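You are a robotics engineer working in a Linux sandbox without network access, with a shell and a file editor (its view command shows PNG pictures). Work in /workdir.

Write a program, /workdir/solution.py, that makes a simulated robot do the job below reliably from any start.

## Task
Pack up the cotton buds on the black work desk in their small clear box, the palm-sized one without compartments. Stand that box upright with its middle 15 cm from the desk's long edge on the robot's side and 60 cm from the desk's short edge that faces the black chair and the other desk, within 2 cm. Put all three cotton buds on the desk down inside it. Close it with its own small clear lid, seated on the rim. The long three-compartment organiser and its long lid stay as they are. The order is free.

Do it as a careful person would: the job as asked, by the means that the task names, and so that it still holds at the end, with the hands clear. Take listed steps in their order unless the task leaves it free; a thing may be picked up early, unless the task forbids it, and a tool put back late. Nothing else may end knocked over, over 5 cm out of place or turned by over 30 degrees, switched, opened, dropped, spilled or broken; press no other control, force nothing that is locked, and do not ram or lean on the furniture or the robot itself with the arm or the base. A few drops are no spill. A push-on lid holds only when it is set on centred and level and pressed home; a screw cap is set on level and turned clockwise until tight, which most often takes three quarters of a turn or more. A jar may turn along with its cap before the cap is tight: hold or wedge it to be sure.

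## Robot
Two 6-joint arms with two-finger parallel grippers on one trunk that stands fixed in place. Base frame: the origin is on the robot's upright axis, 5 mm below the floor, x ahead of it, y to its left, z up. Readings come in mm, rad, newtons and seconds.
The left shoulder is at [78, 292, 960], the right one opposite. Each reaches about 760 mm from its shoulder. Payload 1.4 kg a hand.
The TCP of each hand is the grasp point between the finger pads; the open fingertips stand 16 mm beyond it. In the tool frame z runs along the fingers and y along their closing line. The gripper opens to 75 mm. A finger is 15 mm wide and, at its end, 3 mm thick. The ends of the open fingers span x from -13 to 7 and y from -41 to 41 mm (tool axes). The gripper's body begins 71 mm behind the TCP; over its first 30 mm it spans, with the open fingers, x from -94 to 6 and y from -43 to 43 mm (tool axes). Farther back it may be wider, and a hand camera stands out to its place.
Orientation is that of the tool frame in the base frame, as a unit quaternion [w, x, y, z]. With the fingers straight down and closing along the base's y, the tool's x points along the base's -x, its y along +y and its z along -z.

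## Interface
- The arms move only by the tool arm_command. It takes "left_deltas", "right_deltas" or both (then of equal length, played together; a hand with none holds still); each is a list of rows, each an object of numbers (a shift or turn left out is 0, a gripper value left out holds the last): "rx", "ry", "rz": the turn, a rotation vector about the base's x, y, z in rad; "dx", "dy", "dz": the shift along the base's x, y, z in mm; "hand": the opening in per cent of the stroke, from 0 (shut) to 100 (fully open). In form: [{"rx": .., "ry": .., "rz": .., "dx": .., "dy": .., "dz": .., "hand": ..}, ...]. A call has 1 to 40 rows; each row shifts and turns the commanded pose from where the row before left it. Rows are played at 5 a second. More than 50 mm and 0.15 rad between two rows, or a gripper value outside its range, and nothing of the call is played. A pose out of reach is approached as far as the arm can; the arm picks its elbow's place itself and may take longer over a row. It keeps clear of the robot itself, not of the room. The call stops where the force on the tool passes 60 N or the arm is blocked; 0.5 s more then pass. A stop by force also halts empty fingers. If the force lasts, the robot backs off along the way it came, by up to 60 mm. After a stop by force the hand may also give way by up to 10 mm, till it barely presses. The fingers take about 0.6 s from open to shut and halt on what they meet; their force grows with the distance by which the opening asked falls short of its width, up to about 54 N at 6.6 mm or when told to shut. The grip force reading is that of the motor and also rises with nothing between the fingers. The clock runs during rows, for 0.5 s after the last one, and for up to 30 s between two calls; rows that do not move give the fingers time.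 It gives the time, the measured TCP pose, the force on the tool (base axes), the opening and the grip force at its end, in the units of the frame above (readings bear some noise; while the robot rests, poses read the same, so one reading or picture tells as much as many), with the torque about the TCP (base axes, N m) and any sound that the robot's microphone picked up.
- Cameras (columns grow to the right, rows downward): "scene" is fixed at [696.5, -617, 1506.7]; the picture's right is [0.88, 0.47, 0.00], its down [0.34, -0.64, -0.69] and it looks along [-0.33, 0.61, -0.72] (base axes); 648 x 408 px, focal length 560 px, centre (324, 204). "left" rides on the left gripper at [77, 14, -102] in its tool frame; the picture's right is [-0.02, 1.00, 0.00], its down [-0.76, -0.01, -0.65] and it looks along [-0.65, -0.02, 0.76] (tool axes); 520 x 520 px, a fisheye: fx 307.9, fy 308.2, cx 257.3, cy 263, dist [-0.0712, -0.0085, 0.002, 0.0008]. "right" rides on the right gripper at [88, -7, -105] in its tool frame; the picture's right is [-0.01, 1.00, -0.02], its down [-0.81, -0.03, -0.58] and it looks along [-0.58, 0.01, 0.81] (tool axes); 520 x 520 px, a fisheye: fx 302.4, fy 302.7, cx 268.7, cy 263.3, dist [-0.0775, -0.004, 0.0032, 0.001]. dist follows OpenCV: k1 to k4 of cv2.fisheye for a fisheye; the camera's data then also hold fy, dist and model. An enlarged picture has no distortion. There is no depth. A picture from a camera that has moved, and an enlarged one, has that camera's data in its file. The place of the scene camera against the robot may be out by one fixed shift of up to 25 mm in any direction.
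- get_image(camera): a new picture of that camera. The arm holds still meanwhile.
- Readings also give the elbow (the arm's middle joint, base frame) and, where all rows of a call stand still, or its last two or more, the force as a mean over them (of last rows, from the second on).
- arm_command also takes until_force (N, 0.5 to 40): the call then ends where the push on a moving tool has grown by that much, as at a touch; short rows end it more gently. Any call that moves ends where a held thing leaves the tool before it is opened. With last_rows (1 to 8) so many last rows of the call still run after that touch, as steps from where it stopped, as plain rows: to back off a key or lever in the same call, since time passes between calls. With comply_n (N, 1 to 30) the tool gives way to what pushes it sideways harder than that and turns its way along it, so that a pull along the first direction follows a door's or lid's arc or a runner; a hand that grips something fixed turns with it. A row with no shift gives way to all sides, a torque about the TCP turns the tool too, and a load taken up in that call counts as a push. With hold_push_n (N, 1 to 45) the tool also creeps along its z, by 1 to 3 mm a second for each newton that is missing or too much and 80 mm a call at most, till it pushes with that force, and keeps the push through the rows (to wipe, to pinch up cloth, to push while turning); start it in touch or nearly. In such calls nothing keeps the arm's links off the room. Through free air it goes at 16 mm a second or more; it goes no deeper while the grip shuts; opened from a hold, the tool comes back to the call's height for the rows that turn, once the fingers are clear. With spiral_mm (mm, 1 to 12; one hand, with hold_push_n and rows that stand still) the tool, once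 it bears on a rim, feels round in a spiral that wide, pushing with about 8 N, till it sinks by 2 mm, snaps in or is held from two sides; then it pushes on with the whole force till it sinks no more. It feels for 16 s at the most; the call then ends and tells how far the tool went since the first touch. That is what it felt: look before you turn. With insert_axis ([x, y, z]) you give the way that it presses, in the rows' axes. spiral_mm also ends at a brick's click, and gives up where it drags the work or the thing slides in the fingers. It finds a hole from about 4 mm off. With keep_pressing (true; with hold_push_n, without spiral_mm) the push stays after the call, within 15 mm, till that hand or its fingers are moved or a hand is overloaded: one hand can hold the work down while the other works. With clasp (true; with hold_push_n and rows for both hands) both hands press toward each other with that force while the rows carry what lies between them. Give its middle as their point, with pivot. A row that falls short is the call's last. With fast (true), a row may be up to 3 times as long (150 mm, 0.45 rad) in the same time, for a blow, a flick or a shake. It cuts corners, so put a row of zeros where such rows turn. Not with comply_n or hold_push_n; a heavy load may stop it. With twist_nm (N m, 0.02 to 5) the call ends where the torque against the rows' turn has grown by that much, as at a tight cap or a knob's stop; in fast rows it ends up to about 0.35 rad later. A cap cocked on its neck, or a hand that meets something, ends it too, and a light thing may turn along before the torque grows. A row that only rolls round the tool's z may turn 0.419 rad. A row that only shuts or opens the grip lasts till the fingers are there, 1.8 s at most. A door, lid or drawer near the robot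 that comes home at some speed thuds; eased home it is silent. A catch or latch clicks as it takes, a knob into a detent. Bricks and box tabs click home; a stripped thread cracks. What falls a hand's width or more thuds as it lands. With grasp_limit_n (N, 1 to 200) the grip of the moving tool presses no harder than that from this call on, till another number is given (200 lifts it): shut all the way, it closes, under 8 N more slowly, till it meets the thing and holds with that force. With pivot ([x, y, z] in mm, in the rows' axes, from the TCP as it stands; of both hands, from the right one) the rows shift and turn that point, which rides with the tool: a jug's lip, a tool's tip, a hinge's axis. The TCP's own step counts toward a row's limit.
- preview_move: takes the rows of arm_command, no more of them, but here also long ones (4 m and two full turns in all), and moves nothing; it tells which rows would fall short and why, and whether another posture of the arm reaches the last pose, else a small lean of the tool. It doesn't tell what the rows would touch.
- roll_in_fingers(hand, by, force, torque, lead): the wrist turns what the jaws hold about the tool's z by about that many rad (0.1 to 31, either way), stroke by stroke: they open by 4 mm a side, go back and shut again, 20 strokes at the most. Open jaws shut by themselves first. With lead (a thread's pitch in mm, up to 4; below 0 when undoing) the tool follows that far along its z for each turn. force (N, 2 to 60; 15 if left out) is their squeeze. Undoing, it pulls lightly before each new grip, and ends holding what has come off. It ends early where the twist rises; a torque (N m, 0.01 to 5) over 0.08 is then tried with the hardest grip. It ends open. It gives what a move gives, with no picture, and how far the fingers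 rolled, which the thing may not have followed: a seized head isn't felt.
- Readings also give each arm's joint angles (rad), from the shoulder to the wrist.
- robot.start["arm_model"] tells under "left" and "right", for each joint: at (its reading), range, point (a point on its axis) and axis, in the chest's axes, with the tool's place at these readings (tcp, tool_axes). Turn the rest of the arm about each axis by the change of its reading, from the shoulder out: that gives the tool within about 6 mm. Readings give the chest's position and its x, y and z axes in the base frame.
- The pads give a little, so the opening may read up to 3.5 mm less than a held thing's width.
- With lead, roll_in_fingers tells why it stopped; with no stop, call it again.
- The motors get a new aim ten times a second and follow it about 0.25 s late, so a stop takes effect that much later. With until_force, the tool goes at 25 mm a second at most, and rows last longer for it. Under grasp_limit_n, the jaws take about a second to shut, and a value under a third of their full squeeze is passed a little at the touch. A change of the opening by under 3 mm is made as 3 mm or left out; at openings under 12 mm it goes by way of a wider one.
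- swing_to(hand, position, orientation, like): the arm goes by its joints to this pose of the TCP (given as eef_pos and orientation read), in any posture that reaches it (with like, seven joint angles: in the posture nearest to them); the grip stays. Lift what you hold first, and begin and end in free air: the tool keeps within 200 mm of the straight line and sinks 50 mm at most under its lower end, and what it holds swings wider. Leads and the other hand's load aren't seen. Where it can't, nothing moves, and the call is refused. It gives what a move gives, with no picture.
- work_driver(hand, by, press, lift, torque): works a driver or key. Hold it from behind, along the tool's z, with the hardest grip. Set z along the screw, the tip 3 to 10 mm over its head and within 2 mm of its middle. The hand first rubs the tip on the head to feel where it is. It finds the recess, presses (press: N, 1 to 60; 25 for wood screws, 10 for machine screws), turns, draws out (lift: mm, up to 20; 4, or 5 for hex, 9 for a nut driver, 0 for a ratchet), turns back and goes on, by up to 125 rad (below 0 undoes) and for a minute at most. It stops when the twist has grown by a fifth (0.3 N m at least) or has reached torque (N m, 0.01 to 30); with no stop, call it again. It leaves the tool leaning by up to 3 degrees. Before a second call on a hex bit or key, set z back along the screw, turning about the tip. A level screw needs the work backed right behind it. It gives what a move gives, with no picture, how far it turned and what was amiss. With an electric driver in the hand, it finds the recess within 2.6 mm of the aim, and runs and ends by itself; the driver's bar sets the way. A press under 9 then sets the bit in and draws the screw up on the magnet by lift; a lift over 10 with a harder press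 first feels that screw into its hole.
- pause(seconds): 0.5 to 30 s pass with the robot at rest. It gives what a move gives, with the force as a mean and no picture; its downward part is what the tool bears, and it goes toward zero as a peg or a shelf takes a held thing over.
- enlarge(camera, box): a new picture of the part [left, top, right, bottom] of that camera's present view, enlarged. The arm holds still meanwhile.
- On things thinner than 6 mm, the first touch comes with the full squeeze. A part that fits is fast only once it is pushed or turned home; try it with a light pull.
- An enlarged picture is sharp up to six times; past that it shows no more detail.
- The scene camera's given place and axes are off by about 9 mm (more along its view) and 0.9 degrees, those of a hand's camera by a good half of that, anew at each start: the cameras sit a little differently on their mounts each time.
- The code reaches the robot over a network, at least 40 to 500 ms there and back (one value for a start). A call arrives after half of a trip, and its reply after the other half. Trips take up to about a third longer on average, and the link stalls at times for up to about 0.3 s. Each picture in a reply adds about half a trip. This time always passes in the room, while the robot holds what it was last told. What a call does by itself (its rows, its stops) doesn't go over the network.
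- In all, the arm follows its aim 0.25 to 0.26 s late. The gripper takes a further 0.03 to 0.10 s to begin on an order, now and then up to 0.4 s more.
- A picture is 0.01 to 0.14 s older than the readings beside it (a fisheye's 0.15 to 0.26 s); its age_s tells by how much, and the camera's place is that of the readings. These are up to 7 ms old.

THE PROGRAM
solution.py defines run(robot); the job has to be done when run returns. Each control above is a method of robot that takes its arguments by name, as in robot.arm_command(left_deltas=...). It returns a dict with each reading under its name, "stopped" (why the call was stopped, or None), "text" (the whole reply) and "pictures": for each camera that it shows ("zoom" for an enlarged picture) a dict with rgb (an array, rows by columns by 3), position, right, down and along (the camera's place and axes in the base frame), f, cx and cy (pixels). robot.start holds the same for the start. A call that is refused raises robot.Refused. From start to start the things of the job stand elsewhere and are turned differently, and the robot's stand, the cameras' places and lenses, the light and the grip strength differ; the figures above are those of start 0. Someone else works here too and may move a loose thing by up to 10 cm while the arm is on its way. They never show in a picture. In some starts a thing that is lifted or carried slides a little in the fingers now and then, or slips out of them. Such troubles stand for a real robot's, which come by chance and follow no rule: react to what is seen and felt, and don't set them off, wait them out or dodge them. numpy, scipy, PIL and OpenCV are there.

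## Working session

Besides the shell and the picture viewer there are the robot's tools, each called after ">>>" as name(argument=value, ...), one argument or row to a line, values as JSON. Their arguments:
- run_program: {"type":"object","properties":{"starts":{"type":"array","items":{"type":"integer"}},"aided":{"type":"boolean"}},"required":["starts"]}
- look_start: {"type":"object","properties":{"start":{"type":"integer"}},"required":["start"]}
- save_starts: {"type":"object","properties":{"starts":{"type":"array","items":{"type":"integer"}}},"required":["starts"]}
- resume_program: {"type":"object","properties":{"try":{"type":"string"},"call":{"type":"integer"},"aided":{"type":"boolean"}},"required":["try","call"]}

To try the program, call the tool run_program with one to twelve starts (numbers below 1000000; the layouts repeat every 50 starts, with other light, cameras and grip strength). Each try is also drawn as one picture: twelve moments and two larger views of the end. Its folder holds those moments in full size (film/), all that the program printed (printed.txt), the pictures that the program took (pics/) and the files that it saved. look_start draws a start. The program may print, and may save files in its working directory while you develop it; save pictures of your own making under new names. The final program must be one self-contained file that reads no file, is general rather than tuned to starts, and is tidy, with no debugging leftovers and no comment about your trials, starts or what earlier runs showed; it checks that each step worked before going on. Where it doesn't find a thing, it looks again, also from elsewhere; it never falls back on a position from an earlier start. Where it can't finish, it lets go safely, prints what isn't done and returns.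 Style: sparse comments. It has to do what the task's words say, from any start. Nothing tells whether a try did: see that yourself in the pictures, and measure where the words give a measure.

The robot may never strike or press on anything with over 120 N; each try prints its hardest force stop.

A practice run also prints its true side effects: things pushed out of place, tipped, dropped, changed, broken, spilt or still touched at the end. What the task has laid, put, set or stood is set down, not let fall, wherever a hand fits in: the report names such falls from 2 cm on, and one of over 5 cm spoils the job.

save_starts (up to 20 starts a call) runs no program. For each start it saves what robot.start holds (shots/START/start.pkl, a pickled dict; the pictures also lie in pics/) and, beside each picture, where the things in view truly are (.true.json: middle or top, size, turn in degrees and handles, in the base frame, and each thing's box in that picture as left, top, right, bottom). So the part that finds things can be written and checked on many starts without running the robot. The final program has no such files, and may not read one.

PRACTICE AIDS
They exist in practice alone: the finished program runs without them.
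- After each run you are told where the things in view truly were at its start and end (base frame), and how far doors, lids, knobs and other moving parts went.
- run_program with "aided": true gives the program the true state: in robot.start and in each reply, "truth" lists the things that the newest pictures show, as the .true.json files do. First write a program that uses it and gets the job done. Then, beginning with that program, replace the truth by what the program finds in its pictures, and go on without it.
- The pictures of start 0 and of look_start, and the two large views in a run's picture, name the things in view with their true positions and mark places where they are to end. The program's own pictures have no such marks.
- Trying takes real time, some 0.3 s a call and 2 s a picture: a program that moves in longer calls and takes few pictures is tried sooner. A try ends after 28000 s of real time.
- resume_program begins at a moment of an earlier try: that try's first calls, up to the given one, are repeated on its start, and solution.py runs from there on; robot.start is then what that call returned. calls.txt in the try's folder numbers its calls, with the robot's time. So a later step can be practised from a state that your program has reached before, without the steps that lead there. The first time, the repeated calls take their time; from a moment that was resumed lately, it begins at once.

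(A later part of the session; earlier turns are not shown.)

>>> run_program(
  starts=[3002,3005,3009,3014,3018,3021,3025,3029,3033,3036,3040,3043],
)

```text
start 3002: the program ran to its end; ended at 723 s after 291 calls; force stops 0; side effects: none; picture: runs/147_start3002/film.png
truly, at the start (base frame, mm): cotton bud box middle [471.0, -126.0, 762.0], turned -2.0 degrees; work desk top [710.0, -6.0, 752.0], turned -92.0 degrees; cotton bud middle [387.0, 225.0, 754.0], turned -58.0 degrees; cotton bud middle [397.0, 28.0, 754.0], turned 155.0 degrees; cotton bud middle [637.0, 214.0, 754.0], turned -149.0 degrees; cotton bud box lid middle [674.0, -108.0, 757.0], turned -126.0 degrees; practice tile middle [656.0, 317.0, 757.0], turned 23.0 degrees
truly, at the end (base frame, mm): cotton bud box middle [502.0, -2.0, 762.0], turned -6.0 degrees; work desk top [710.0, -6.0, 752.0], turned -92.0 degrees; cotton bud middle [495.0, -26.0, 758.0], turned -6.0 degrees; cotton bud middle [498.0, 1.0, 758.0], turned 173.0 degrees; cotton bud middle [497.0, -9.0, 758.0], turned 173.0 degrees; cotton bud box lid middle [502.0, -1.0, 772.0], turned 174.0 degrees; sixty second key middle [688.0, 450.0, 842.0], slid to -0.0 (shut 0.0, open 2.0); thirty second key middle [692.0, 534.0, 842.0], slid to -0.0 (shut 0.0, open 2.0)
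truly, parts that move: sixty second key slides from 0 (shut) to 2 (open) mm: -0 at the start, -0 to -0 on the way, -0 at the end; thirty second key slides from 0 (shut) to 2 (open) mm: -0 at the start, -0 to -0 on the way, -0 at the end

start 3005: the program ran to its end; ended at 711 s after 271 calls; force stops 1, the hardest at 60 N; side effects: none; picture: runs/147_start3005/film.png
truly, at the start (base frame, mm): cotton bud box middle [387.0, -257.0, 765.0], turned -1.0 degrees; work desk top [664.0, 75.0, 755.0], turned -85.0 degrees; cotton bud middle [527.0, 183.0, 757.0], turned -90.0 degrees; cotton bud middle [400.0, -117.0, 757.0], turned -134.0 degrees; cotton bud middle [407.0, 248.0, 757.0], turned -117.0 degrees; cotton bud box lid middle [603.0, -135.0, 760.0], turned 61.0 degrees
truly, at the end (base frame, mm): cotton bud box middle [460.0, 47.0, 765.0], turned 2.0 degrees; work desk top [664.0, 75.0, 755.0], turned -85.0 degrees; cotton bud middle [456.0, 42.0, 761.0], turned 4.0 degrees; cotton bud middle [455.0, 55.0, 761.0], turned -178.0 degrees; cotton bud middle [457.0, 30.0, 761.0], turned -178.0 degrees; cotton bud box lid middle [460.0, 47.0, 775.0], turned 2.0 degrees; nail lamp middle [616.0, 569.0, 800.0], turned -85.0 degrees; practice tile middle [615.0, 407.0, 760.0], turned -12.0 degrees
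truly, parts that move: sixty second key slides from 0 (shut) to 2 (open) mm: -0 at the start, -0 to -0 on the way, -0 at the end; thirty second key slides from 0 (shut) to 2 (open) mm: -0 at the start, -0 to -0 on the way, -0 at the end

start 3009: the program ran to its end; ended at 732 s after 263 calls; force stops 0; side effects: none; picture: runs/147_start3009/film.png
truly, at the start (base frame, mm): cotton bud box middle [376.0, -143.0, 758.0], turned -1.0 degrees; work desk top [652.0, 134.0, 748.0], turned -86.0 degrees; cotton bud middle [318.0, 172.0, 750.0], turned -79.0 degrees; cotton bud middle [338.0, 47.0, 750.0], turned 167.0 degrees; cotton bud middle [386.0, 288.0, 750.0], turned -74.0 degrees; cotton bud box lid middle [616.0, -107.0, 752.0], turned 23.0 degrees
truly, at the end (base frame, mm): cotton bud box middle [447.0, 108.0, 758.0], turned -3.0 degrees; work desk top [652.0, 134.0, 748.0], turned -86.0 degrees; cotton bud middle [441.0, 84.0, 754.0], turned -4.0 degrees; cotton bud middle [444.0, 115.0, 754.0], turned 178.0 degrees; cotton bud middle [444.0, 104.0, 754.0], turned -3.0 degrees; cotton bud box lid middle [447.0, 109.0, 767.0], turned -3.0 degrees; sixty second key middle [582.0, 585.0, 838.0], slid to -0.0 (shut 0.0, open 2.0); thirty second key middle [576.0, 669.0, 838.0], slid to -0.0 (shut 0.0, open 2.0); practice tile middle [610.0, 432.0, 753.0], turned 49.0 degrees; nail lamp middle [613.0, 629.0, 793.0], turned -86.0 degrees
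truly, parts that move: sixty second key slides from 0 (shut) to 2 (open) mm: -0 at the start, -0 to -0 on the way, -0 at the end; thirty second key slides from 0 (shut) to 2 (open) mm: -0 at the start, -0 to -0 on the way, -0 at the end

start 3014: the program ran to its end; ended at 759 s after 259 calls; force stops 0; side effects: none; picture: runs/147_start3014/film.png
truly, at the start (base frame, mm): cotton bud box middle [402.0, -243.0, 768.0], turned 0.0 degrees; work desk top [736.0, 21.0, 758.0], turned -95.0 degrees; cotton bud middle [602.0, 231.0, 760.0], turned 131.0 degrees; cotton bud middle [432.0, -44.0, 760.0], turned 15.0 degrees; cotton bud middle [568.0, 172.0, 760.0], turned -10.0 degrees; cotton bud box lid middle [676.0, -178.0, 762.0], turned -117.0 degrees
truly, at the end (base frame, mm): cotton bud box middle [527.0, 30.0, 768.0], turned -9.0 degrees; work desk top [736.0, 21.0, 758.0], turned -95.0 degrees; cotton bud middle [522.0, 26.0, 764.0], turned 170.0 degrees; cotton bud middle [525.0, 36.0, 764.0], turned -11.0 degrees; cotton bud middle [520.0, 8.0, 764.0], turned -9.0 degrees; cotton bud box lid middle [528.0, 31.0, 777.0], turned 171.0 degrees
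truly, parts that move: sixty second key slides from 0 (shut) to 2 (open) mm: -0 at the start, -0 to -0 on the way, -0 at the end; thirty second key slides from 0 (shut) to 2 (open) mm: -0 at the start, -0 to -0 on the way, -0 at the end

start 3018: the program ran to its end; ended at 715 s after 252 calls; force stops 0; side effects: none; picture: runs/147_start3018/film.png
truly, at the start (base frame, mm): cotton bud box middle [422.0, 20.0, 769.0], turned 8.0 degrees; work desk top [708.0, 151.0, 759.0], turned -86.0 degrees; cotton bud middle [408.0, 299.0, 761.0], turned 129.0 degrees; cotton bud middle [375.0, 103.0, 761.0], turned 116.0 degrees; cotton bud middle [541.0, 387.0, 761.0], turned 0.0 degrees; cotton bud box lid middle [485.0, -90.0, 764.0], turned 141.0 degrees; practice tile middle [636.0, 441.0, 764.0], turned 54.0 degrees
truly, at the end (base frame, mm): cotton bud box middle [501.0, 126.0, 769.0], turned 1.0 degrees; work desk top [708.0, 151.0, 759.0], turned -86.0 degrees; cotton bud middle [497.0, 129.0, 765.0], turned -178.0 degrees; cotton bud middle [497.0, 103.0, 765.0], turned 180.0 degrees; cotton bud middle [497.0, 119.0, 765.0], turned 2.0 degrees; cotton bud box lid middle [501.0, 126.0, 779.0], turned -179.0 degrees; sixty second key middle [635.0, 601.0, 849.0], slid to -0.0 (shut 0.0, open 2.0); practice tile middle [636.0, 441.0, 764.0], turned 54.0 degrees; thirty second key middle [629.0, 685.0, 849.0], slid to -0.0 (shut 0.0, open 2.0)
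truly, parts that move: sixty second key slides from 0 (shut) to 2 (open) mm: -0 at the start, -0 to -0 on the way, -0 at the end; thirty second key slides from 0 (shut) to 2 (open) mm: -0 at the start, -0 to -0 on the way, -0 at the end

start 3021: the program ran to its end; ended at 711 s after 276 calls; force stops 0; side effects: none; picture: runs/147_start3021/film.png
truly, at the start (base frame, mm): cotton bud box middle [442.0, -271.0, 768.0], turned -5.0 degrees; work desk top [699.0, 34.0, 758.0], turned -93.0 degrees; cotton bud middle [409.0, 229.0, 760.0], turned 145.0 degrees; cotton bud middle [368.0, -177.0, 760.0], turned -118.0 degrees; cotton bud middle [576.0, 229.0, 760.0], turned 117.0 degrees; cotton bud box lid middle [631.0, 31.0, 762.0], turned -153.0 degrees; nail sticker sheet middle [689.0, -331.0, 758.0], its own corners [[664.0, -376.0, 758.0], [725.0, -367.0, 758.0], [714.0, -286.0, 758.0], [653.0, -295.0, 758.0]], 100% lying open
truly, at the end (base frame, mm): cotton bud box middle [492.0, 30.0, 768.0], turned 3.0 degrees; work desk top [699.0, 34.0, 758.0], turned -93.0 degrees; cotton bud middle [490.0, 18.0, 764.0], turned -179.0 degrees; cotton bud middle [486.0, 53.0, 764.0], turned -178.0 degrees; cotton bud middle [487.0, 44.0, 764.0], turned -177.0 degrees; cotton bud box lid middle [492.0, 30.0, 777.0], turned -177.0 degrees; sixty second key middle [682.0, 490.0, 848.0], slid to -0.0 (shut 0.0, open 2.0); practice tile middle [639.0, 346.0, 763.0], turned -40.0 degrees; thirty second key middle [687.0, 573.0, 848.0], slid to -0.0 (shut 0.0, open 2.0)
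truly, parts that move: sixty second key slides from 0 (shut) to 2 (open) mm: -0 at the start, -0 to -0 on the way, -0 at the end; thirty second key slides from 0 (shut) to 2 (open) mm: -0 at the start, -0 to -0 on the way, -0 at the end

start 3025: the program ran to its end; ended at 880 s after 285 calls; force stops 0; side effects: none; picture: runs/147_start3025/film.png
truly, at the start (base frame, mm): cotton bud box middle [502.0, -128.0, 756.0], turned 1.0 degrees; work desk top [727.0, 146.0, 746.0], turned -87.0 degrees; cotton bud middle [378.0, 333.0, 748.0], turned -91.0 degrees; cotton bud middle [430.0, 154.0, 748.0], turned 67.0 degrees; cotton bud middle [645.0, 189.0, 748.0], turned 137.0 degrees; cotton bud box lid middle [704.0, 41.0, 750.0], turned 129.0 degrees; practice tile middle [631.0, 431.0, 751.0], turned -52.0 degrees
truly, at the end (base frame, mm): cotton bud box middle [520.0, 131.0, 756.0], turned 10.0 degrees; work desk top [727.0, 146.0, 746.0], turned -87.0 degrees; cotton bud middle [512.0, 153.0, 752.0], turned -170.0 degrees; cotton bud middle [516.0, 129.0, 752.0], turned 9.0 degrees; cotton bud middle [514.0, 143.0, 752.0], turned -169.0 degrees; cotton bud box lid middle [520.0, 131.0, 765.0], turned -169.0 degrees; practice tile middle [631.0, 431.0, 751.0], turned -52.0 degrees; sixty second key middle [662.0, 598.0, 836.0], slid to -0.0 (shut 0.0, open 2.0)
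truly, parts that move: sixty second key slides from 0 (shut) to 2 (open) mm: -0 at the start, -0 to -0 on the way, -0 at the end

start 3029: the program ran to its end; ended at 664 s after 225 calls; force stops 0; side effects: none; picture: runs/147_start3029/film.png
truly, at the start (base frame, mm): cotton bud box middle [389.0, -180.0, 755.0], turned 7.0 degrees; work desk top [660.0, 112.0, 745.0], turned -84.0 degrees; cotton bud middle [433.0, 275.0, 747.0], turned -111.0 degrees; cotton bud middle [331.0, 59.0, 747.0], turned -34.0 degrees; cotton bud middle [598.0, 291.0, 747.0], turned 172.0 degrees; cotton bud box lid middle [572.0, -117.0, 750.0], turned 170.0 degrees; practice tile middle [527.0, 425.0, 750.0], turned -10.0 degrees; sixty second key middle [572.0, 560.0, 835.0], slid to -0.0 (shut 0.0, open 2.0)
truly, at the end (base frame, mm): cotton bud box middle [452.0, 78.0, 755.0], turned 2.0 degrees; work desk top [660.0, 112.0, 745.0], turned -84.0 degrees; cotton bud middle [448.0, 62.0, 751.0], turned -177.0 degrees; cotton bud middle [447.0, 85.0, 751.0], turned 2.0 degrees; cotton bud middle [447.0, 75.0, 751.0], turned -175.0 degrees; cotton bud box lid middle [452.0, 79.0, 765.0], turned -178.0 degrees; practice tile middle [527.0, 425.0, 750.0], turned -10.0 degrees; sixty second key middle [572.0, 560.0, 835.0], slid to -0.0 (shut 0.0, open 2.0); thirty second key middle [563.0, 643.0, 835.0], slid to -0.0 (shut 0.0, open 2.0); nail lamp middle [602.0, 605.0, 790.0], turned -84.0 degrees
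truly, parts that move: sixty second key slides from 0 (shut) to 2 (open) mm: -0 at the start, -0 to -0 on the way, -0 at the end; thirty second key slides from 0 (shut) to 2 (open) mm: -0 at the start, -0 to -0 on the way, -0 at the end

start 3033: the program ran to its end; ended at 615 s after 241 calls; force stops 0; side effects: none; picture: runs/147_start3033/film.png
truly, at the start (base frame, mm): cotton bud box middle [411.0, -164.0, 769.0], turned -9.0 degrees; work desk top [652.0, 44.0, 759.0], turned -95.0 degrees; cotton bud middle [353.0, 225.0, 761.0], turned -31.0 degrees; cotton bud middle [313.0, -27.0, 761.0], turned 25.0 degrees; cotton bud middle [514.0, 251.0, 761.0], turned 142.0 degrees; cotton bud box lid middle [568.0, -176.0, 764.0], turned 148.0 degrees; nail sticker sheet middle [628.0, -320.0, 760.0], its own corners [[602.0, -364.0, 759.0], [663.0, -357.0, 759.0], [655.0, -276.0, 759.0], [593.0, -282.0, 759.0]], 100% lying open
truly, at the end (base frame, mm): cotton bud box middle [443.0, 56.0, 769.0], turned -9.0 degrees; work desk top [652.0, 44.0, 759.0], turned -95.0 degrees; cotton bud middle [436.0, 39.0, 765.0], turned -8.0 degrees; cotton bud middle [440.0, 65.0, 765.0], turned -8.0 degrees; cotton bud middle [440.0, 54.0, 765.0], turned 171.0 degrees; cotton bud box lid middle [443.0, 57.0, 779.0], turned 171.0 degrees; sixty second key middle [653.0, 500.0, 849.0], slid to -0.0 (shut 0.0, open 2.0); nail sticker sheet middle [628.0, -320.0, 760.0], its own corners [[602.0, -364.0, 759.0], [663.0, -357.0, 759.0], [655.0, -276.0, 759.0], [593.0, -282.0, 759.0]], 100% lying open; beige cloth middle [657.0, -467.0, 765.0], its own corners [[750.0, -393.0, 767.0], [742.0, -407.0, 770.0], [739.0, -431.0, 774.0], [747.0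, -392.0, 764.0]], 26% lying open; practice tile middle [641.0, 335.0, 764.0], turned 30.0 degrees
truly, parts that move: sixty second key slides from 0 (shut) to 2 (open) mm: -0 at the start, -0 to -0 on the way, -0 at the end; thirty second key slides from 0 (shut) to 2 (open) mm: -0 at the start, -0 to -0 on the way, -0 at the end

start 3036: the program ran to its end; ended at 536 s after 197 calls; force stops 0; side effects: none; picture: runs/147_start3036/film.png
truly, at the start (base frame, mm): cotton bud box middle [368.0, -95.0, 766.0], turned -8.0 degrees; work desk top [662.0, 47.0, 756.0], turned -94.0 degrees; cotton bud middle [485.0, 156.0, 758.0], turned -126.0 degrees; cotton bud middle [333.0, 41.0, 758.0], turned 9.0 degrees; cotton bud middle [545.0, 306.0, 758.0], turned -27.0 degrees; cotton bud box lid middle [470.0, -206.0, 761.0], turned -101.0 degrees; practice tile middle [646.0, 360.0, 761.0], turned -28.0 degrees; nail sticker sheet middle [644.0, -317.0, 757.0], its own corners [[618.0, -361.0, 756.0], [679.0, -354.0, 756.0], [670.0, -273.0, 756.0], [608.0, -280.0, 756.0]], 100% lying open
truly, at the end (base frame, mm): cotton bud box middle [452.0, 54.0, 766.0], turned -7.0 degrees; work desk top [662.0, 47.0, 756.0], turned -94.0 degrees; cotton bud middle [445.0, 31.0, 762.0], turned 172.0 degrees; cotton bud middle [449.0, 63.0, 762.0], turned -7.0 degrees; cotton bud middle [448.0, 51.0, 762.0], turned -7.0 degrees; cotton bud box lid middle [453.0, 55.0, 776.0], turned 173.0 degrees; sixty second key middle [657.0, 503.0, 846.0], slid to -0.0 (shut 0.0, open 2.0); practice tile middle [646.0, 360.0, 761.0], turned -28.0 degrees
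truly, parts that move: sixty second key slides from 0 (shut) to 2 (open) mm: -0 at the start, -0 to -0 on the way, -0 at the end; thirty second key slides from 0 (shut) to 2 (open) mm: -0 at the start, -0 to -0 on the way, -0 at the end

start 3040: the program ran to its end; ended at 712 s after 276 calls; force stops 0; side effects: none; picture: runs/147_start3040/film.png
truly, at the start (base frame, mm): cotton bud box middle [391.0, -207.0, 768.0], turned 6.0 degrees; work desk top [691.0, 69.0, 758.0], turned -86.0 degrees; cotton bud middle [418.0, 219.0, 760.0], turned -11.0 degrees; cotton bud middle [433.0, -34.0, 760.0], turned 28.0 degrees; cotton bud middle [558.0, 74.0, 760.0], turned -55.0 degrees; cotton bud box lid middle [645.0, -30.0, 762.0], turned -30.0 degrees; practice tile middle [560.0, 387.0, 763.0], turned 27.0 degrees
truly, at the end (base frame, mm): cotton bud box middle [479.0, 48.0, 768.0], turned 1.0 degrees; work desk top [691.0, 69.0, 758.0], turned -86.0 degrees; cotton bud middle [475.0, 29.0, 764.0], turned 0.0 degrees; cotton bud middle [475.0, 52.0, 764.0], turned 2.0 degrees; cotton bud middle [475.0, 41.0, 764.0], turned 1.0 degrees; cotton bud box lid middle [479.0, 48.0, 777.0], turned 1.0 degrees; practice tile middle [560.0, 387.0, 763.0], turned 27.0 degrees; sixty second key middle [623.0, 520.0, 848.0], slid to -0.0 (shut 0.0, open 2.0); thirty second key middle [618.0, 604.0, 848.0], slid to -0.0 (shut 0.0, open 2.0); nail lamp middle [654.0, 564.0, 803.0], turned -86.0 degrees
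truly, parts that move: sixty second key slides from 0 (shut) to 2 (open) mm: -0 at the start, -0 to -0 on the way, -0 at the end; thirty second key slides from 0 (shut) to 2 (open) mm: -0 at the start, -0 to -0 on the way, -0 at the end

start 3043: the program ran to its end; ended at 638 s after 225 calls; force stops 0; side effects: none; picture: runs/147_start3043/film.png
truly, at the start (base frame, mm): cotton bud box middle [366.0, -83.0, 769.0], turned 4.0 degrees; work desk top [644.0, 117.0, 759.0], turned -85.0 degrees; cotton bud middle [346.0, 139.0, 761.0], turned 6.0 degrees; cotton bud middle [469.0, -18.0, 761.0], turned 153.0 degrees; cotton bud middle [484.0, 318.0, 761.0], turned -109.0 degrees; cotton bud box lid middle [577.0, 101.0, 764.0], turned 21.0 degrees; practice tile middle [544.0, 453.0, 764.0], turned 9.0 degrees
truly, at the end (base frame, mm): cotton bud box middle [435.0, 92.0, 769.0], turned 8.0 degrees; work desk top [644.0, 117.0, 759.0], turned -85.0 degrees; cotton bud middle [430.0, 107.0, 765.0], turned 7.0 degrees; cotton bud middle [431.0, 95.0, 765.0], turned -172.0 degrees; cotton bud middle [434.0, 72.0, 765.0], turned -170.0 degrees; cotton bud box lid middle [436.0, 92.0, 779.0], turned 9.0 degrees; practice tile middle [544.0, 453.0, 764.0], turned 9.0 degrees; nail lamp middle [598.0, 611.0, 804.0], turned -85.0 degrees
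truly, parts that move: sixty second key slides from 0 (shut) to 2 (open) mm: -0 at the start, -0 to -0 on the way, -0 at the end; thirty second key slides from 0 (shut) to 2 (open) mm: -0 at the start, -0 to -0 on the way, -0 at the end
```

```bash
cd /workdir && cmp solution.py dev/tidy147.py && echo same && cat tmp/judge.py && python3 tmp/judge.py <<'EOF'
3002 502 -2 762 -6 | 710 -6 752 -92 | 495 -26 758 498 1 758 497 -9 758 | 502 -1 772 174
3005 460 47 765 2 | 664 75 755 -85 | 456 42 761 455 55 761 457 30 761 | 460 47 775 2
3009 447 108 758 -3 | 652 134 748 -86 | 441 84 754 444 115 754 444 104 754 | 447 109 767 -3
3014 527 30 768 -9 | 736 21 758 -95 | 522 26 764 525 36 764 520 8 764 | 528 31 777 171
3018 501 126 769 1 | 708 151 759 -86 | 497 129 765 497 103 765 497 119 765 | 501 126 779 -179
3021 492 30 768 3 | 699 34 758 -93 | 490 18 764 486 53 764 487 44 764 | 492 30 777 -177
3025 520 131 756 10 | 727 146 746 -87 | 512 153 752 516 129 752 514 143 752 | 520 131 765 -169
3029 452 78 755 2 | 660 112 745 -84 | 448 62 751 447 85 751 447 75 751 | 452 79 765 -178
3033 443 56 769 -9 | 652 44 759 -95 | 436 39 765 440 65 765 440 54 765 | 443 57 779 171
3036 452 54 766 -7 | 662 47 756 -94 | 445 31 762 449 63 762 448 51 762 | 453 55 776 173
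3040 479 48 768 1 | 691 69 758 -86 | 475 29 764 475 52 764 475 41 764 | 479 48 777 1
3043 435 92 769 8 | 644 117 759 -85 | 430 107 765 431 95 765 434 72 765 | 436 92 779 9
EOF
wc -l solution.py
```

```text
same
"""lines: start | box x y z yaw | desk x y z yaw | 3 x bud x y z | lid x y z yaw"""
import sys,json,glob,numpy as np
size=next(t for f in sorted(glob.glob('shots/*/pics/*scene.true.json'))[:1] for t in (lambda j: j if isinstance(j,list) else next(v for v in j.values() if isinstance(v,list)))(json.load(open(f))) if t['name']=='work desk')['size']
for l in sys.stdin:
    if not l.strip(): continue
    v=np.array(l.replace('|',' ').split(),float); B,D,U,L=v[1:5],v[5:9],v[9:18].reshape(3,3),v[18:22]
    ax=lambda a:np.array([[np.cos(a),np.sin(a)],[-np.sin(a),np.cos(a)]])
    p=ax(np.radians(D[3]))@(B[:2]-D[:2]); short,long_=size[0]/2-p[0],size[1]/2+p[1]
    e=np.hypot(short-600,long_-150); e2=np.hypot(short-596.5,long_-146)
    ins=sum(np.all(abs(ax(np.radians(B[3]))@(u[:2]-B[:2]))<(12,29)) and u[2]<B[2]+2 for u in U)
    rel=L[:3]-B[:3]; dy=(L[3]-B[3]+90)%180-90
    ok=max(e,e2)<=20 and ins==3 and abs(rel[:2]).max()<=1 and 9<=rel[2]<=10 and abs(dy)<=1 and 9<=B[2]-D[2]<=11
    print(int(v[0]),'OK ' if ok else 'BAD','edges %.0f %.0f off %.0f (mark %.0f)'%(long_,short,e,e2),'buds',ins,'lid',rel,dy)
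3002 OK  edges 148 603 off 4 (mark 7) buds 3 lid [ 0.  1. 10.] 0.0
3005 OK  edges 150 596 off 4 (mark 4) buds 3 lid [ 0.  0. 10.] 0.0
3009 OK  edges 150 595 off 5 (mark 4) buds 3 lid [0. 1. 9.] 0.0
3014 OK  edges 147 597 off 4 (mark 1) buds 3 lid [1. 1. 9.] 0.0
3018 OK  edges 148 596 off 5 (mark 2) buds 3 lid [ 0.  0. 10.] 0.0
3021 OK  edges 149 592 off 8 (mark 6) buds 3 lid [0. 0. 9.] 0.0
3025 OK  edges 148 602 off 3 (mark 6) buds 3 lid [0. 0. 9.] 1.0
3029 OK  edges 146 594 off 7 (mark 2) buds 3 lid [ 0.  1. 10.] 0.0
3033 OK  edges 147 600 off 3 (mark 4) buds 3 lid [ 0.  1. 10.] 0.0
3036 OK  edges 146 599 off 4 (mark 2) buds 3 lid [ 1.  1. 10.] 0.0
3040 OK  edges 143 600 off 7 (mark 5) buds 3 lid [0. 0. 9.] 0.0
3043 OK  edges 146 600 off 4 (mark 3) buds 3 lid [ 1.  0. 10.] 1.0
1684 solution.py
```

>>> run_program(
  starts=[1225,3050,3054,3057,3061,3066,3070,3077,3078,3082,3092,3097],
  aided=false,
)

```text
start 1225: the program ran to its end; ended at 751 s after 280 calls; force stops 0; side effects: none; picture: runs/148_start1225/film.png
truly, at the start (base frame, mm): cotton bud box middle [502.0, -128.0, 756.0], turned 1.0 degrees; work desk top [727.0, 146.0, 746.0], turned -87.0 degrees; cotton bud middle [378.0, 334.0, 748.0], turned -91.0 degrees; cotton bud middle [430.0, 154.0, 748.0], turned 67.0 degrees; cotton bud middle [645.0, 189.0, 748.0], turned 137.0 degrees; cotton bud box lid middle [704.0, 41.0, 750.0], turned 129.0 degrees; practice tile middle [631.0, 431.0, 751.0], turned -52.0 degrees
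truly, at the end (base frame, mm): cotton bud box middle [521.0, 124.0, 756.0], turned 7.0 degrees; work desk top [727.0, 146.0, 746.0], turned -87.0 degrees; cotton bud middle [515.0, 137.0, 752.0], turned -173.0 degrees; cotton bud middle [518.0, 109.0, 752.0], turned 5.0 degrees; cotton bud middle [516.0, 126.0, 752.0], turned -173.0 degrees; cotton bud box lid middle [520.0, 124.0, 765.0], turned -173.0 degrees; practice tile middle [631.0, 431.0, 751.0], turned -52.0 degrees; sixty second key middle [662.0, 598.0, 836.0], slid to -0.0 (shut 0.0, open 2.0)
truly, parts that move: sixty second key slides from 0 (shut) to 2 (open) mm: -0 at the start, -0 to -0 on the way, -0 at the end

start 3050: the program ran to its end; ended at 721 s after 268 calls; force stops 0; side effects: none; picture: runs/148_start3050/film.png
truly, at the start (base frame, mm): cotton bud box middle [475.0, -127.0, 765.0], turned 4.0 degrees; work desk top [731.0, 139.0, 755.0], turned -87.0 degrees; cotton bud middle [407.0, 264.0, 757.0], turned -177.0 degrees; cotton bud middle [415.0, -27.0, 757.0], turned -77.0 degrees; cotton bud middle [514.0, 349.0, 757.0], turned 104.0 degrees; cotton bud box lid middle [588.0, -124.0, 760.0], turned -56.0 degrees
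truly, at the end (base frame, mm): cotton bud box middle [525.0, 119.0, 765.0], turned -7.0 degrees; work desk top [731.0, 139.0, 755.0], turned -87.0 degrees; cotton bud middle [519.0, 106.0, 761.0], turned 179.0 degrees; cotton bud middle [522.0, 129.0, 761.0], turned 173.0 degrees; cotton bud middle [520.0, 115.0, 761.0], turned 173.0 degrees; cotton bud box lid middle [525.0, 119.0, 775.0], turned -7.0 degrees; practice tile middle [598.0, 454.0, 760.0], turned 40.0 degrees
truly, parts that move: sixty second key slides from 0 (shut) to 2 (open) mm: -0 at the start, -0 to -0 on the way, -0 at the end

start 3054: the program ran to its end; ended at 660 s after 252 calls; force stops 0; side effects: none; picture: runs/148_start3054/film.png
truly, at the start (base frame, mm): cotton bud box middle [416.0, -318.0, 758.0], turned -1.0 degrees; work desk top [682.0, 13.0, 748.0], turned -94.0 degrees; cotton bud middle [376.0, 94.0, 750.0], turned 142.0 degrees; cotton bud middle [397.0, -155.0, 750.0], turned -81.0 degrees; cotton bud middle [591.0, 96.0, 750.0], turned 161.0 degrees; cotton bud box lid middle [589.0, -108.0, 752.0], turned 150.0 degrees
truly, at the end (base frame, mm): cotton bud box middle [472.0, 18.0, 758.0], turned -9.0 degrees; work desk top [682.0, 13.0, 748.0], turned -94.0 degrees; cotton bud middle [465.0, -5.0, 754.0], turned 171.0 degrees; cotton bud middle [470.0, 20.0, 754.0], turned 173.0 degrees; cotton bud middle [468.0, 9.0, 754.0], turned 172.0 degrees; cotton bud box lid middle [472.0, 18.0, 767.0], turned 171.0 degrees
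truly, parts that move: sixty second key slides from 0 (shut) to 2 (open) mm: -0 at the start, -0 to -0 on the way, -0 at the end; thirty second key slides from 0 (shut) to 2 (open) mm: -0 at the start, -0 to -0 on the way, -0 at the end

start 3057: the program ran to its end; ended at 636 s after 227 calls; force stops 0; side effects: none; picture: runs/148_start3057/film.png
truly, at the start (base frame, mm): cotton bud box middle [370.0, -222.0, 759.0], turned -8.0 degrees; work desk top [670.0, -20.0, 749.0], turned -93.0 degrees; cotton bud middle [486.0, 151.0, 751.0], turned 148.0 degrees; cotton bud middle [394.0, -155.0, 751.0], turned 0.0 degrees; cotton bud middle [455.0, 208.0, 751.0], turned -4.0 degrees; cotton bud box lid middle [519.0, -185.0, 753.0], turned -82.0 degrees; practice tile middle [616.0, 272.0, 754.0], turned -16.0 degrees; nail sticker sheet middle [661.0, -385.0, 750.0], its own corners [[636.0, -430.0, 749.0], [697.0, -421.0, 749.0], [686.0, -340.0, 749.0], [624.0, -348.0, 749.0]], 100% lying open
truly, at the end (base frame, mm): cotton bud box middle [464.0, -20.0, 759.0], turned -8.0 degrees; work desk top [670.0, -20.0, 749.0], turned -93.0 degrees; cotton bud middle [458.0, -27.0, 755.0], turned 174.0 degrees; cotton bud middle [460.0, -15.0, 755.0], turned -7.0 degrees; cotton bud middle [458.0, -43.0, 755.0], turned -8.0 degrees; cotton bud box lid middle [464.0, -20.0, 768.0], turned 172.0 degrees; sixty second key middle [653.0, 436.0, 839.0], slid to -0.0 (shut 0.0, open 2.0); thirty second key middle [657.0, 520.0, 839.0], slid to -0.0 (shut 0.0, open 2.0); practice tile middle [616.0, 272.0, 754.0], turned -16.0 degrees; nail lamp middle [689.0, 476.0, 794.0], turned -93.0 degrees
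truly, parts that move: sixty second key slides from 0 (shut) to 2 (open) mm: -0 at the start, -0 to -0 on the way, -0 at the end; thirty second key slides from 0 (shut) to 2 (open) mm: -0 at the start, -0 to -0 on the way, -0 at the end

start 3061: the program ran to its end; ended at 699 s after 248 calls; force stops 0; side effects: none; picture: runs/148_start3061/film.png
truly, at the start (base frame, mm): cotton bud box middle [520.0, -109.0, 770.0], turned -4.0 degrees; work desk top [716.0, 99.0, 760.0], turned -88.0 degrees; cotton bud middle [403.0, 184.0, 762.0], turned 33.0 degrees; cotton bud middle [418.0, 4.0, 762.0], turned -152.0 degrees; cotton bud middle [473.0, 293.0, 762.0], turned 95.0 degrees; cotton bud box lid middle [632.0, 102.0, 764.0], turned 156.0 degrees; practice tile middle [624.0, 423.0, 765.0], turned 42.0 degrees
truly, at the end (base frame, mm): cotton bud box middle [513.0, 81.0, 770.0], turned 3.0 degrees; work desk top [716.0, 99.0, 760.0], turned -88.0 degrees; cotton bud middle [509.0, 76.0, 766.0], turned 4.0 degrees; cotton bud middle [511.0, 97.0, 766.0], turned -177.0 degrees; cotton bud middle [508.0, 85.0, 766.0], turned -177.0 degrees; cotton bud box lid middle [513.0, 81.0, 779.0], turned -177.0 degrees; practice tile middle [624.0, 423.0, 765.0], turned 42.0 degrees; sixty second key middle [662.0, 552.0, 850.0], slid to -0.0 (shut 0.0, open 2.0)
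truly, parts that move: sixty second key slides from 0 (shut) to 2 (open) mm: -0 at the start, -0 to -0 on the way, -0 at the end; thirty second key slides from 0 (shut) to 2 (open) mm: -0 at the start, -0 to -0 on the way, -0 at the end

start 3066: the program ran to its end; ended at 755 s after 257 calls; force stops 0; side effects: none; picture: runs/148_start3066/film.png
truly, at the start (base frame, mm): cotton bud box middle [462.0, -169.0, 769.0], turned -1.0 degrees; work desk top [697.0, 145.0, 759.0], turned -86.0 degrees; cotton bud middle [403.0, 328.0, 761.0], turned 38.0 degrees; cotton bud middle [376.0, 91.0, 761.0], turned -75.0 degrees; cotton bud middle [608.0, 137.0, 761.0], turned 154.0 degrees; cotton bud box lid middle [524.0, -73.0, 764.0], turned 94.0 degrees
truly, at the end (base frame, mm): cotton bud box middle [486.0, 120.0, 769.0], turned 9.0 degrees; work desk top [697.0, 145.0, 759.0], turned -86.0 degrees; cotton bud middle [485.0, 99.0, 765.0], turned 7.0 degrees; cotton bud middle [481.0, 122.0, 765.0], turned -171.0 degrees; cotton bud middle [483.0, 112.0, 765.0], turned -173.0 degrees; cotton bud box lid middle [487.0, 120.0, 779.0], turned 8.0 degrees; sixty second key middle [625.0, 595.0, 849.0], slid to -0.0 (shut 0.0, open 2.0); practice tile middle [612.0, 443.0, 764.0], turned -18.0 degrees; thirty second key middle [618.0, 679.0, 849.0], slid to -0.0 (shut 0.0, open 2.0)
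truly, parts that move: sixty second key slides from 0 (shut) to 2 (open) mm: -0 at the start, -0 to -0 on the way, -0 at the end; thirty second key slides from 0 (shut) to 2 (open) mm: -0 at the start, -0 to -0 on the way, -0 at the end

start 3070: the program ran to its end; ended at 587 s after 217 calls; force stops 0; side effects: none; picture: runs/148_start3070/film.png
truly, at the start (base frame, mm): cotton bud box middle [382.0, -318.0, 769.0], turned -6.0 degrees; work desk top [690.0, -3.0, 759.0], turned -95.0 degrees; cotton bud middle [402.0, 227.0, 761.0], turned -176.0 degrees; cotton bud middle [395.0, -194.0, 761.0], turned -4.0 degrees; cotton bud middle [477.0, 161.0, 761.0], turned -106.0 degrees; cotton bud box lid middle [586.0, -252.0, 763.0], turned 125.0 degrees; nail sticker sheet middle [666.0, -366.0, 759.0], its own corners [[639.0, -410.0, 759.0], [701.0, -404.0, 759.0], [693.0, -323.0, 759.0], [631.0, -329.0, 759.0]], 100% lying open
truly, at the end (base frame, mm): cotton bud box middle [479.0, 5.0, 769.0], turned -9.0 degrees; work desk top [690.0, -3.0, 759.0], turned -95.0 degrees; cotton bud middle [473.0, -8.0, 765.0], turned 173.0 degrees; cotton bud middle [478.0, 15.0, 765.0], turned -6.0 degrees; cotton bud middle [476.0, 3.0, 765.0], turned -8.0 degrees; cotton bud box lid middle [480.0, 5.0, 778.0], turned 171.0 degrees; nail sticker sheet middle [666.0, -366.0, 759.0], its own corners [[639.0, -410.0, 759.0], [701.0, -404.0, 759.0], [693.0, -323.0, 759.0], [631.0, -329.0, 759.0]], 100% lying open
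truly, parts that move: sixty second key slides from 0 (shut) to 2 (open) mm: -0 at the start, -0 to -0 on the way, -0 at the end; thirty second key slides from 0 (shut) to 2 (open) mm: -0 at the start, -0 to -0 on the way, -0 at the end

start 3077: the program ran to its end; ended at 920 s after 318 calls; force stops 0; side effects: none; picture: runs/148_start3077/film.png
truly, at the start (base frame, mm): cotton bud box middle [520.0, -187.0, 769.0], turned 11.0 degrees; work desk top [729.0, 129.0, 760.0], turned -84.0 degrees; cotton bud middle [464.0, 349.0, 762.0], turned 126.0 degrees; cotton bud middle [386.0, 57.0, 762.0], turned 88.0 degrees; cotton bud middle [676.0, 253.0, 762.0], turned 48.0 degrees; cotton bud box lid middle [582.0, -16.0, 764.0], turned -17.0 degrees
truly, at the end (base frame, mm): cotton bud box middle [520.0, 92.0, 769.0], turned 3.0 degrees; work desk top [729.0, 129.0, 760.0], turned -84.0 degrees; cotton bud middle [517.0, 75.0, 766.0], turned -177.0 degrees; cotton bud middle [518.0, 99.0, 766.0], turned 2.0 degrees; cotton bud middle [518.0, 86.0, 766.0], turned 4.0 degrees; cotton bud box lid middle [520.0, 92.0, 779.0], turned 3.0 degrees; sixty second key middle [641.0, 577.0, 849.0], slid to -0.0 (shut 0.0, open 2.0); thirty second key middle [632.0, 660.0, 849.0], slid to -0.0 (shut 0.0, open 2.0); practice tile middle [663.0, 465.0, 764.0], turned -9.0 degrees
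truly, parts that move: sixty second key slides from 0 (shut) to 2 (open) mm: -0 at the start, -0 to -0 on the way, -0 at the end; thirty second key slides from 0 (shut) to 2 (open) mm: -0 at the start, -0 to -0 on the way, -0 at the end

start 3078: the program ran to its end; ended at 829 s after 314 calls; force stops 1, the hardest at 100 N; side effects: none; picture: runs/148_start3078/film.png
truly, at the start (base frame, mm): cotton bud box middle [525.0, -59.0, 769.0], turned 2.0 degrees; work desk top [719.0, 25.0, 759.0], turned -92.0 degrees; cotton bud middle [463.0, 207.0, 761.0], turned 115.0 degrees; cotton bud middle [420.0, 58.0, 761.0], turned -23.0 degrees; cotton bud middle [644.0, 277.0, 761.0], turned -120.0 degrees; cotton bud box lid middle [689.0, -65.0, 764.0], turned -83.0 degrees
truly, at the end (base frame, mm): cotton bud box middle [513.0, 21.0, 769.0], turned -7.0 degrees; work desk top [719.0, 25.0, 759.0], turned -92.0 degrees; cotton bud middle [510.0, 25.0, 765.0], turned 173.0 degrees; cotton bud middle [508.0, -3.0, 765.0], turned -7.0 degrees; cotton bud middle [508.0, 14.0, 765.0], turned 174.0 degrees; cotton bud box lid middle [513.0, 21.0, 779.0], turned 173.0 degrees; practice tile middle [650.0, 360.0, 764.0], turned 20.0 degrees
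truly, parts that move: thirty second key slides from 0 (shut) to 2 (open) mm: -0 at the start, -0 to -0 on the way, -0 at the end

start 3082: the program ran to its end; ended at 1266 s after 452 calls; force stops 0; side effects: none; picture: runs/148_start3082/film.png
truly, at the start (base frame, mm): cotton bud box middle [453.0, -89.0, 753.0], turned 1.0 degrees; work desk top [739.0, 105.0, 743.0], turned -89.0 degrees; cotton bud middle [396.0, 123.0, 745.0], turned 9.0 degrees; cotton bud middle [466.0, 5.0, 745.0], turned -138.0 degrees; cotton bud middle [506.0, 331.0, 745.0], turned 95.0 degrees; cotton bud box lid middle [677.0, -94.0, 748.0], turned 60.0 degrees
truly, at the end (base frame, mm): cotton bud box middle [529.0, 85.0, 753.0], turned -9.0 degrees; work desk top [739.0, 105.0, 743.0], turned -89.0 degrees; cotton bud middle [525.0, 92.0, 749.0], turned -10.0 degrees; cotton bud middle [520.0, 62.0, 749.0], turned 173.0 degrees; cotton bud middle [523.0, 79.0, 749.0], turned -9.0 degrees; cotton bud box lid middle [529.0, 85.0, 763.0], turned -9.0 degrees; sixty second key middle [691.0, 559.0, 833.0], slid to -0.0 (shut 0.0, open 2.0)
truly, parts that move: sixty second key slides from 0 (shut) to 2 (open) mm: -0 at the start, -0 to -0 on the way, -0 at the end; thirty second key slides from 0 (shut) to 2 (open) mm: -0 at the start, -0 to -0 on the way, -0 at the end

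start 3092: the program ran to its end; ended at 935 s after 315 calls; force stops 0; side effects: none; picture: runs/148_start3092/film.png
truly, at the start (base frame, mm): cotton bud box middle [425.0, -257.0, 763.0], turned -3.0 degrees; work desk top [736.0, 30.0, 753.0], turned -91.0 degrees; cotton bud middle [553.0, 216.0, 755.0], turned -42.0 degrees; cotton bud middle [412.0, -52.0, 755.0], turned 125.0 degrees; cotton bud middle [646.0, 118.0, 755.0], turned -170.0 degrees; cotton bud box lid middle [654.0, -6.0, 758.0], turned 2.0 degrees
truly, at the end (base frame, mm): cotton bud box middle [523.0, 22.0, 763.0], turned -3.0 degrees; work desk top [736.0, 30.0, 753.0], turned -91.0 degrees; cotton bud middle [517.0, 1.0, 759.0], turned 2.0 degrees; cotton bud middle [518.0, 20.0, 759.0], turned -2.0 degrees; cotton bud middle [518.0, 15.0, 759.0], turned 179.0 degrees; cotton bud box lid middle [523.0, 22.0, 773.0], turned -3.0 degrees
truly, parts that move: sixty second key slides from 0 (shut) to 2 (open) mm: -0 at the start, -0 to -0 on the way, -0 at the end; thirty second key slides from 0 (shut) to 2 (open) mm: -0 at the start, -0 to -0 on the way, -0 at the end

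start 3097: the program ran to its end; ended at 622 s after 234 calls; force stops 0; side effects: none; picture: runs/148_start3097/film.png
truly, at the start (base frame, mm): cotton bud box middle [383.0, -296.0, 752.0], turned 3.0 degrees; work desk top [676.0, 31.0, 742.0], turned -92.0 degrees; cotton bud middle [494.0, 159.0, 744.0], turned 130.0 degrees; cotton bud middle [383.0, -74.0, 744.0], turned 81.0 degrees; cotton bud middle [686.0, 134.0, 744.0], turned 50.0 degrees; cotton bud box lid middle [535.0, -239.0, 746.0], turned -18.0 degrees; nail sticker sheet middle [672.0, -334.0, 742.0], its own corners [[648.0, -379.0, 742.0], [709.0, -370.0, 742.0], [697.0, -289.0, 742.0], [635.0, -298.0, 742.0]], 100% lying open; practice tile middle [613.0, 342.0, 747.0], turned -55.0 degrees
truly, at the end (base frame, mm): cotton bud box middle [468.0, 24.0, 752.0], turned -6.0 degrees; work desk top [676.0, 31.0, 742.0], turned -92.0 degrees; cotton bud middle [463.0, 12.0, 748.0], turned 174.0 degrees; cotton bud middle [468.0, 34.0, 748.0], turned -5.0 degrees; cotton bud middle [467.0, 21.0, 748.0], turned -6.0 degrees; cotton bud box lid middle [469.0, 25.0, 761.0], turned -6.0 degrees; sixty second key middle [652.0, 486.0, 832.0], slid to -0.0 (shut 0.0, open 2.0); practice tile middle [613.0, 342.0, 747.0], turned -55.0 degrees
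truly, parts that move: sixty second key slides from 0 (shut) to 2 (open) mm: -0 at the start, -0 to -0 on the way, -0 at the end; thirty second key slides from 0 (shut) to 2 (open) mm: -0 at the start, -0 to -0 on the way, -0 at the end
```

```bash
cd /workdir && python3 tmp/judge.py <<'EOF'
1225 521 124 756 7 | 727 146 746 -87 | 515 137 752 518 109 752 516 126 752 | 520 124 765 -173
3050 525 119 765 -7 | 731 139 755 -87 | 519 106 761 522 129 761 520 115 761 | 525 119 775 -7
3054 472 18 758 -9 | 682 13 748 -94 | 465 -5 754 470 20 754 468 9 754 | 472 18 767 171
3057 464 -20 759 -8 | 670 -20 749 -93 | 458 -27 755 460 -15 755 458 -43 755 | 464 -20 768 172
3061 513 81 770 3 | 716 99 760 -88 | 509 76 766 511 97 766 508 85 766 | 513 81 779 -177
3066 486 120 769 9 | 697 145 759 -86 | 485 99 765 481 122 765 483 112 765 | 487 120 779 8
3070 479 5 769 -9 | 690 -3 759 -95 | 473 -8 765 478 15 765 476 3 765 | 480 5 778 171
3077 520 92 769 3 | 729 129 760 -84 | 517 75 766 518 99 766 518 86 766 | 520 92 779 3
3078 513 21 769 -7 | 719 25 759 -92 | 510 25 765 508 -3 765 508 14 765 | 513 21 779 173
3082 529 85 753 -9 | 739 105 743 -89 | 525 92 749 520 62 749 523 79 749 | 529 85 763 -9
3092 523 22 763 -3 | 736 30 753 -91 | 517 1 759 518 20 759 518 15 759 | 523 22 773 -3
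3097 468 24 752 -6 | 676 31 742 -92 | 463 12 748 468 34 748 467 21 748 | 469 25 761 -6
EOF
cat runs/148_start3078/printed.txt; ls runs/148_start3078; grep -n -i -E "force|stop|block" runs/148_start3078/calls.txt | grep -v until_force | head -20; echo; head -c 1500 runs/148_start3078/calls.txt
```

```text
1225 OK  edges 149 595 off 5 (mark 3) buds 3 lid [-1.  0.  9.] 0.0
3050 OK  edges 149 597 off 3 (mark 3) buds 3 lid [ 0.  0. 10.] 0.0
3054 OK  edges 146 597 off 5 (mark 0) buds 3 lid [0. 0. 9.] 0.0
3057 OK  edges 150 596 off 4 (mark 4) buds 3 lid [0. 0. 9.] 0.0
3061 OK  edges 152 596 off 5 (mark 7) buds 3 lid [0. 0. 9.] 0.0
3066 OK  edges 144 596 off 7 (mark 2) buds 3 lid [ 1.  0. 10.] -1.0
3070 OK  edges 145 596 off 6 (mark 1) buds 3 lid [1. 0. 9.] 0.0
3077 OK  edges 144 592 off 10 (mark 5) buds 3 lid [ 0.  0. 10.] 0.0
3078 OK  edges 150 595 off 5 (mark 4) buds 3 lid [ 0.  0. 10.] 0.0
3082 OK  edges 146 590 off 11 (mark 6) buds 3 lid [ 0.  0. 10.] 0.0
3092 OK  edges 143 595 off 9 (mark 3) buds 3 lid [ 0.  0. 10.] 0.0
3097 OK  edges 148 592 off 8 (mark 5) buds 3 lid [1. 1. 9.] 0.0
calls.txt
film
film.png
pics
printed.txt
solution.py

1 4.2 s arm_command
2 5.7 s arm_command
3 5.8 s enlarge
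4 6.0 s enlarge
5 7.9 s arm_command
6 8.0 s enlarge
7 12.5 s arm_command
8 16.7 s arm_command
9 18.2 s arm_command
10 18.3 s enlarge
11 18.5 s enlarge
12 20.4 s arm_command
13 20.5 s enlarge
14 25.1 s arm_command
15 25.2 s get_image
16 34.3 s arm_command
17 34.4 s enlarge
18 42.0 s arm_command
19 42.1 s enlarge
20 51.2 s arm_command
21 51.3 s enlarge
22 62.3 s arm_command
23 62.4 s enlarge
24 70.7 s arm_command
25 70.8 s enlarge
26 79.1 s arm_command
27 79.2 s get_image
28 83.0 s arm_command
29 83.1 s get_image
30 88.8 s arm_command
31 88.9 s get_image
32 94.1 s arm_command
33 99.9 s arm_command
34 100.0 s get_image
35 105.3 s arm_command
36 105.5 s enlarge
37 106.8 s get_image
38 116.5 s arm_command
39 116.6 s enlarge
40 121.3 s arm_command
41 121.5 s enlarge
42 122.5 s enlarge
43 128.2 s arm_command
44 128.3 s enlarge
45 129.8 s get_image
46 134.0 s enlarge
47 134.4 s enlarge
48 134.7 s enlarge
49 140.7 s arm_command
50 140.8 s enlarge
51 147.3 s arm_command
52 147.4 s enlarge
53 151.2 s arm_command
54 155.0 s arm_command
55 157.4 s arm_command
56 159.0 s arm_command
57 162.9 s arm_command
58 165.3 s arm_command
59 166.9 s arm_command
60 168.9 s arm_command
61 172.6 s arm_command
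62 172.7 s enlarge
63 176.7 s arm_command
64 176.8 s enlarge
65 177.9 s enlarge
66 184.0 s arm_command
67 190.5 s arm_command
68 190.6 s enlarge
69 199.3 s arm_command
70 199.4 s enlarge
71 210.4 s arm_command
72 210.5 s enlarge
73 218.5 s arm
```

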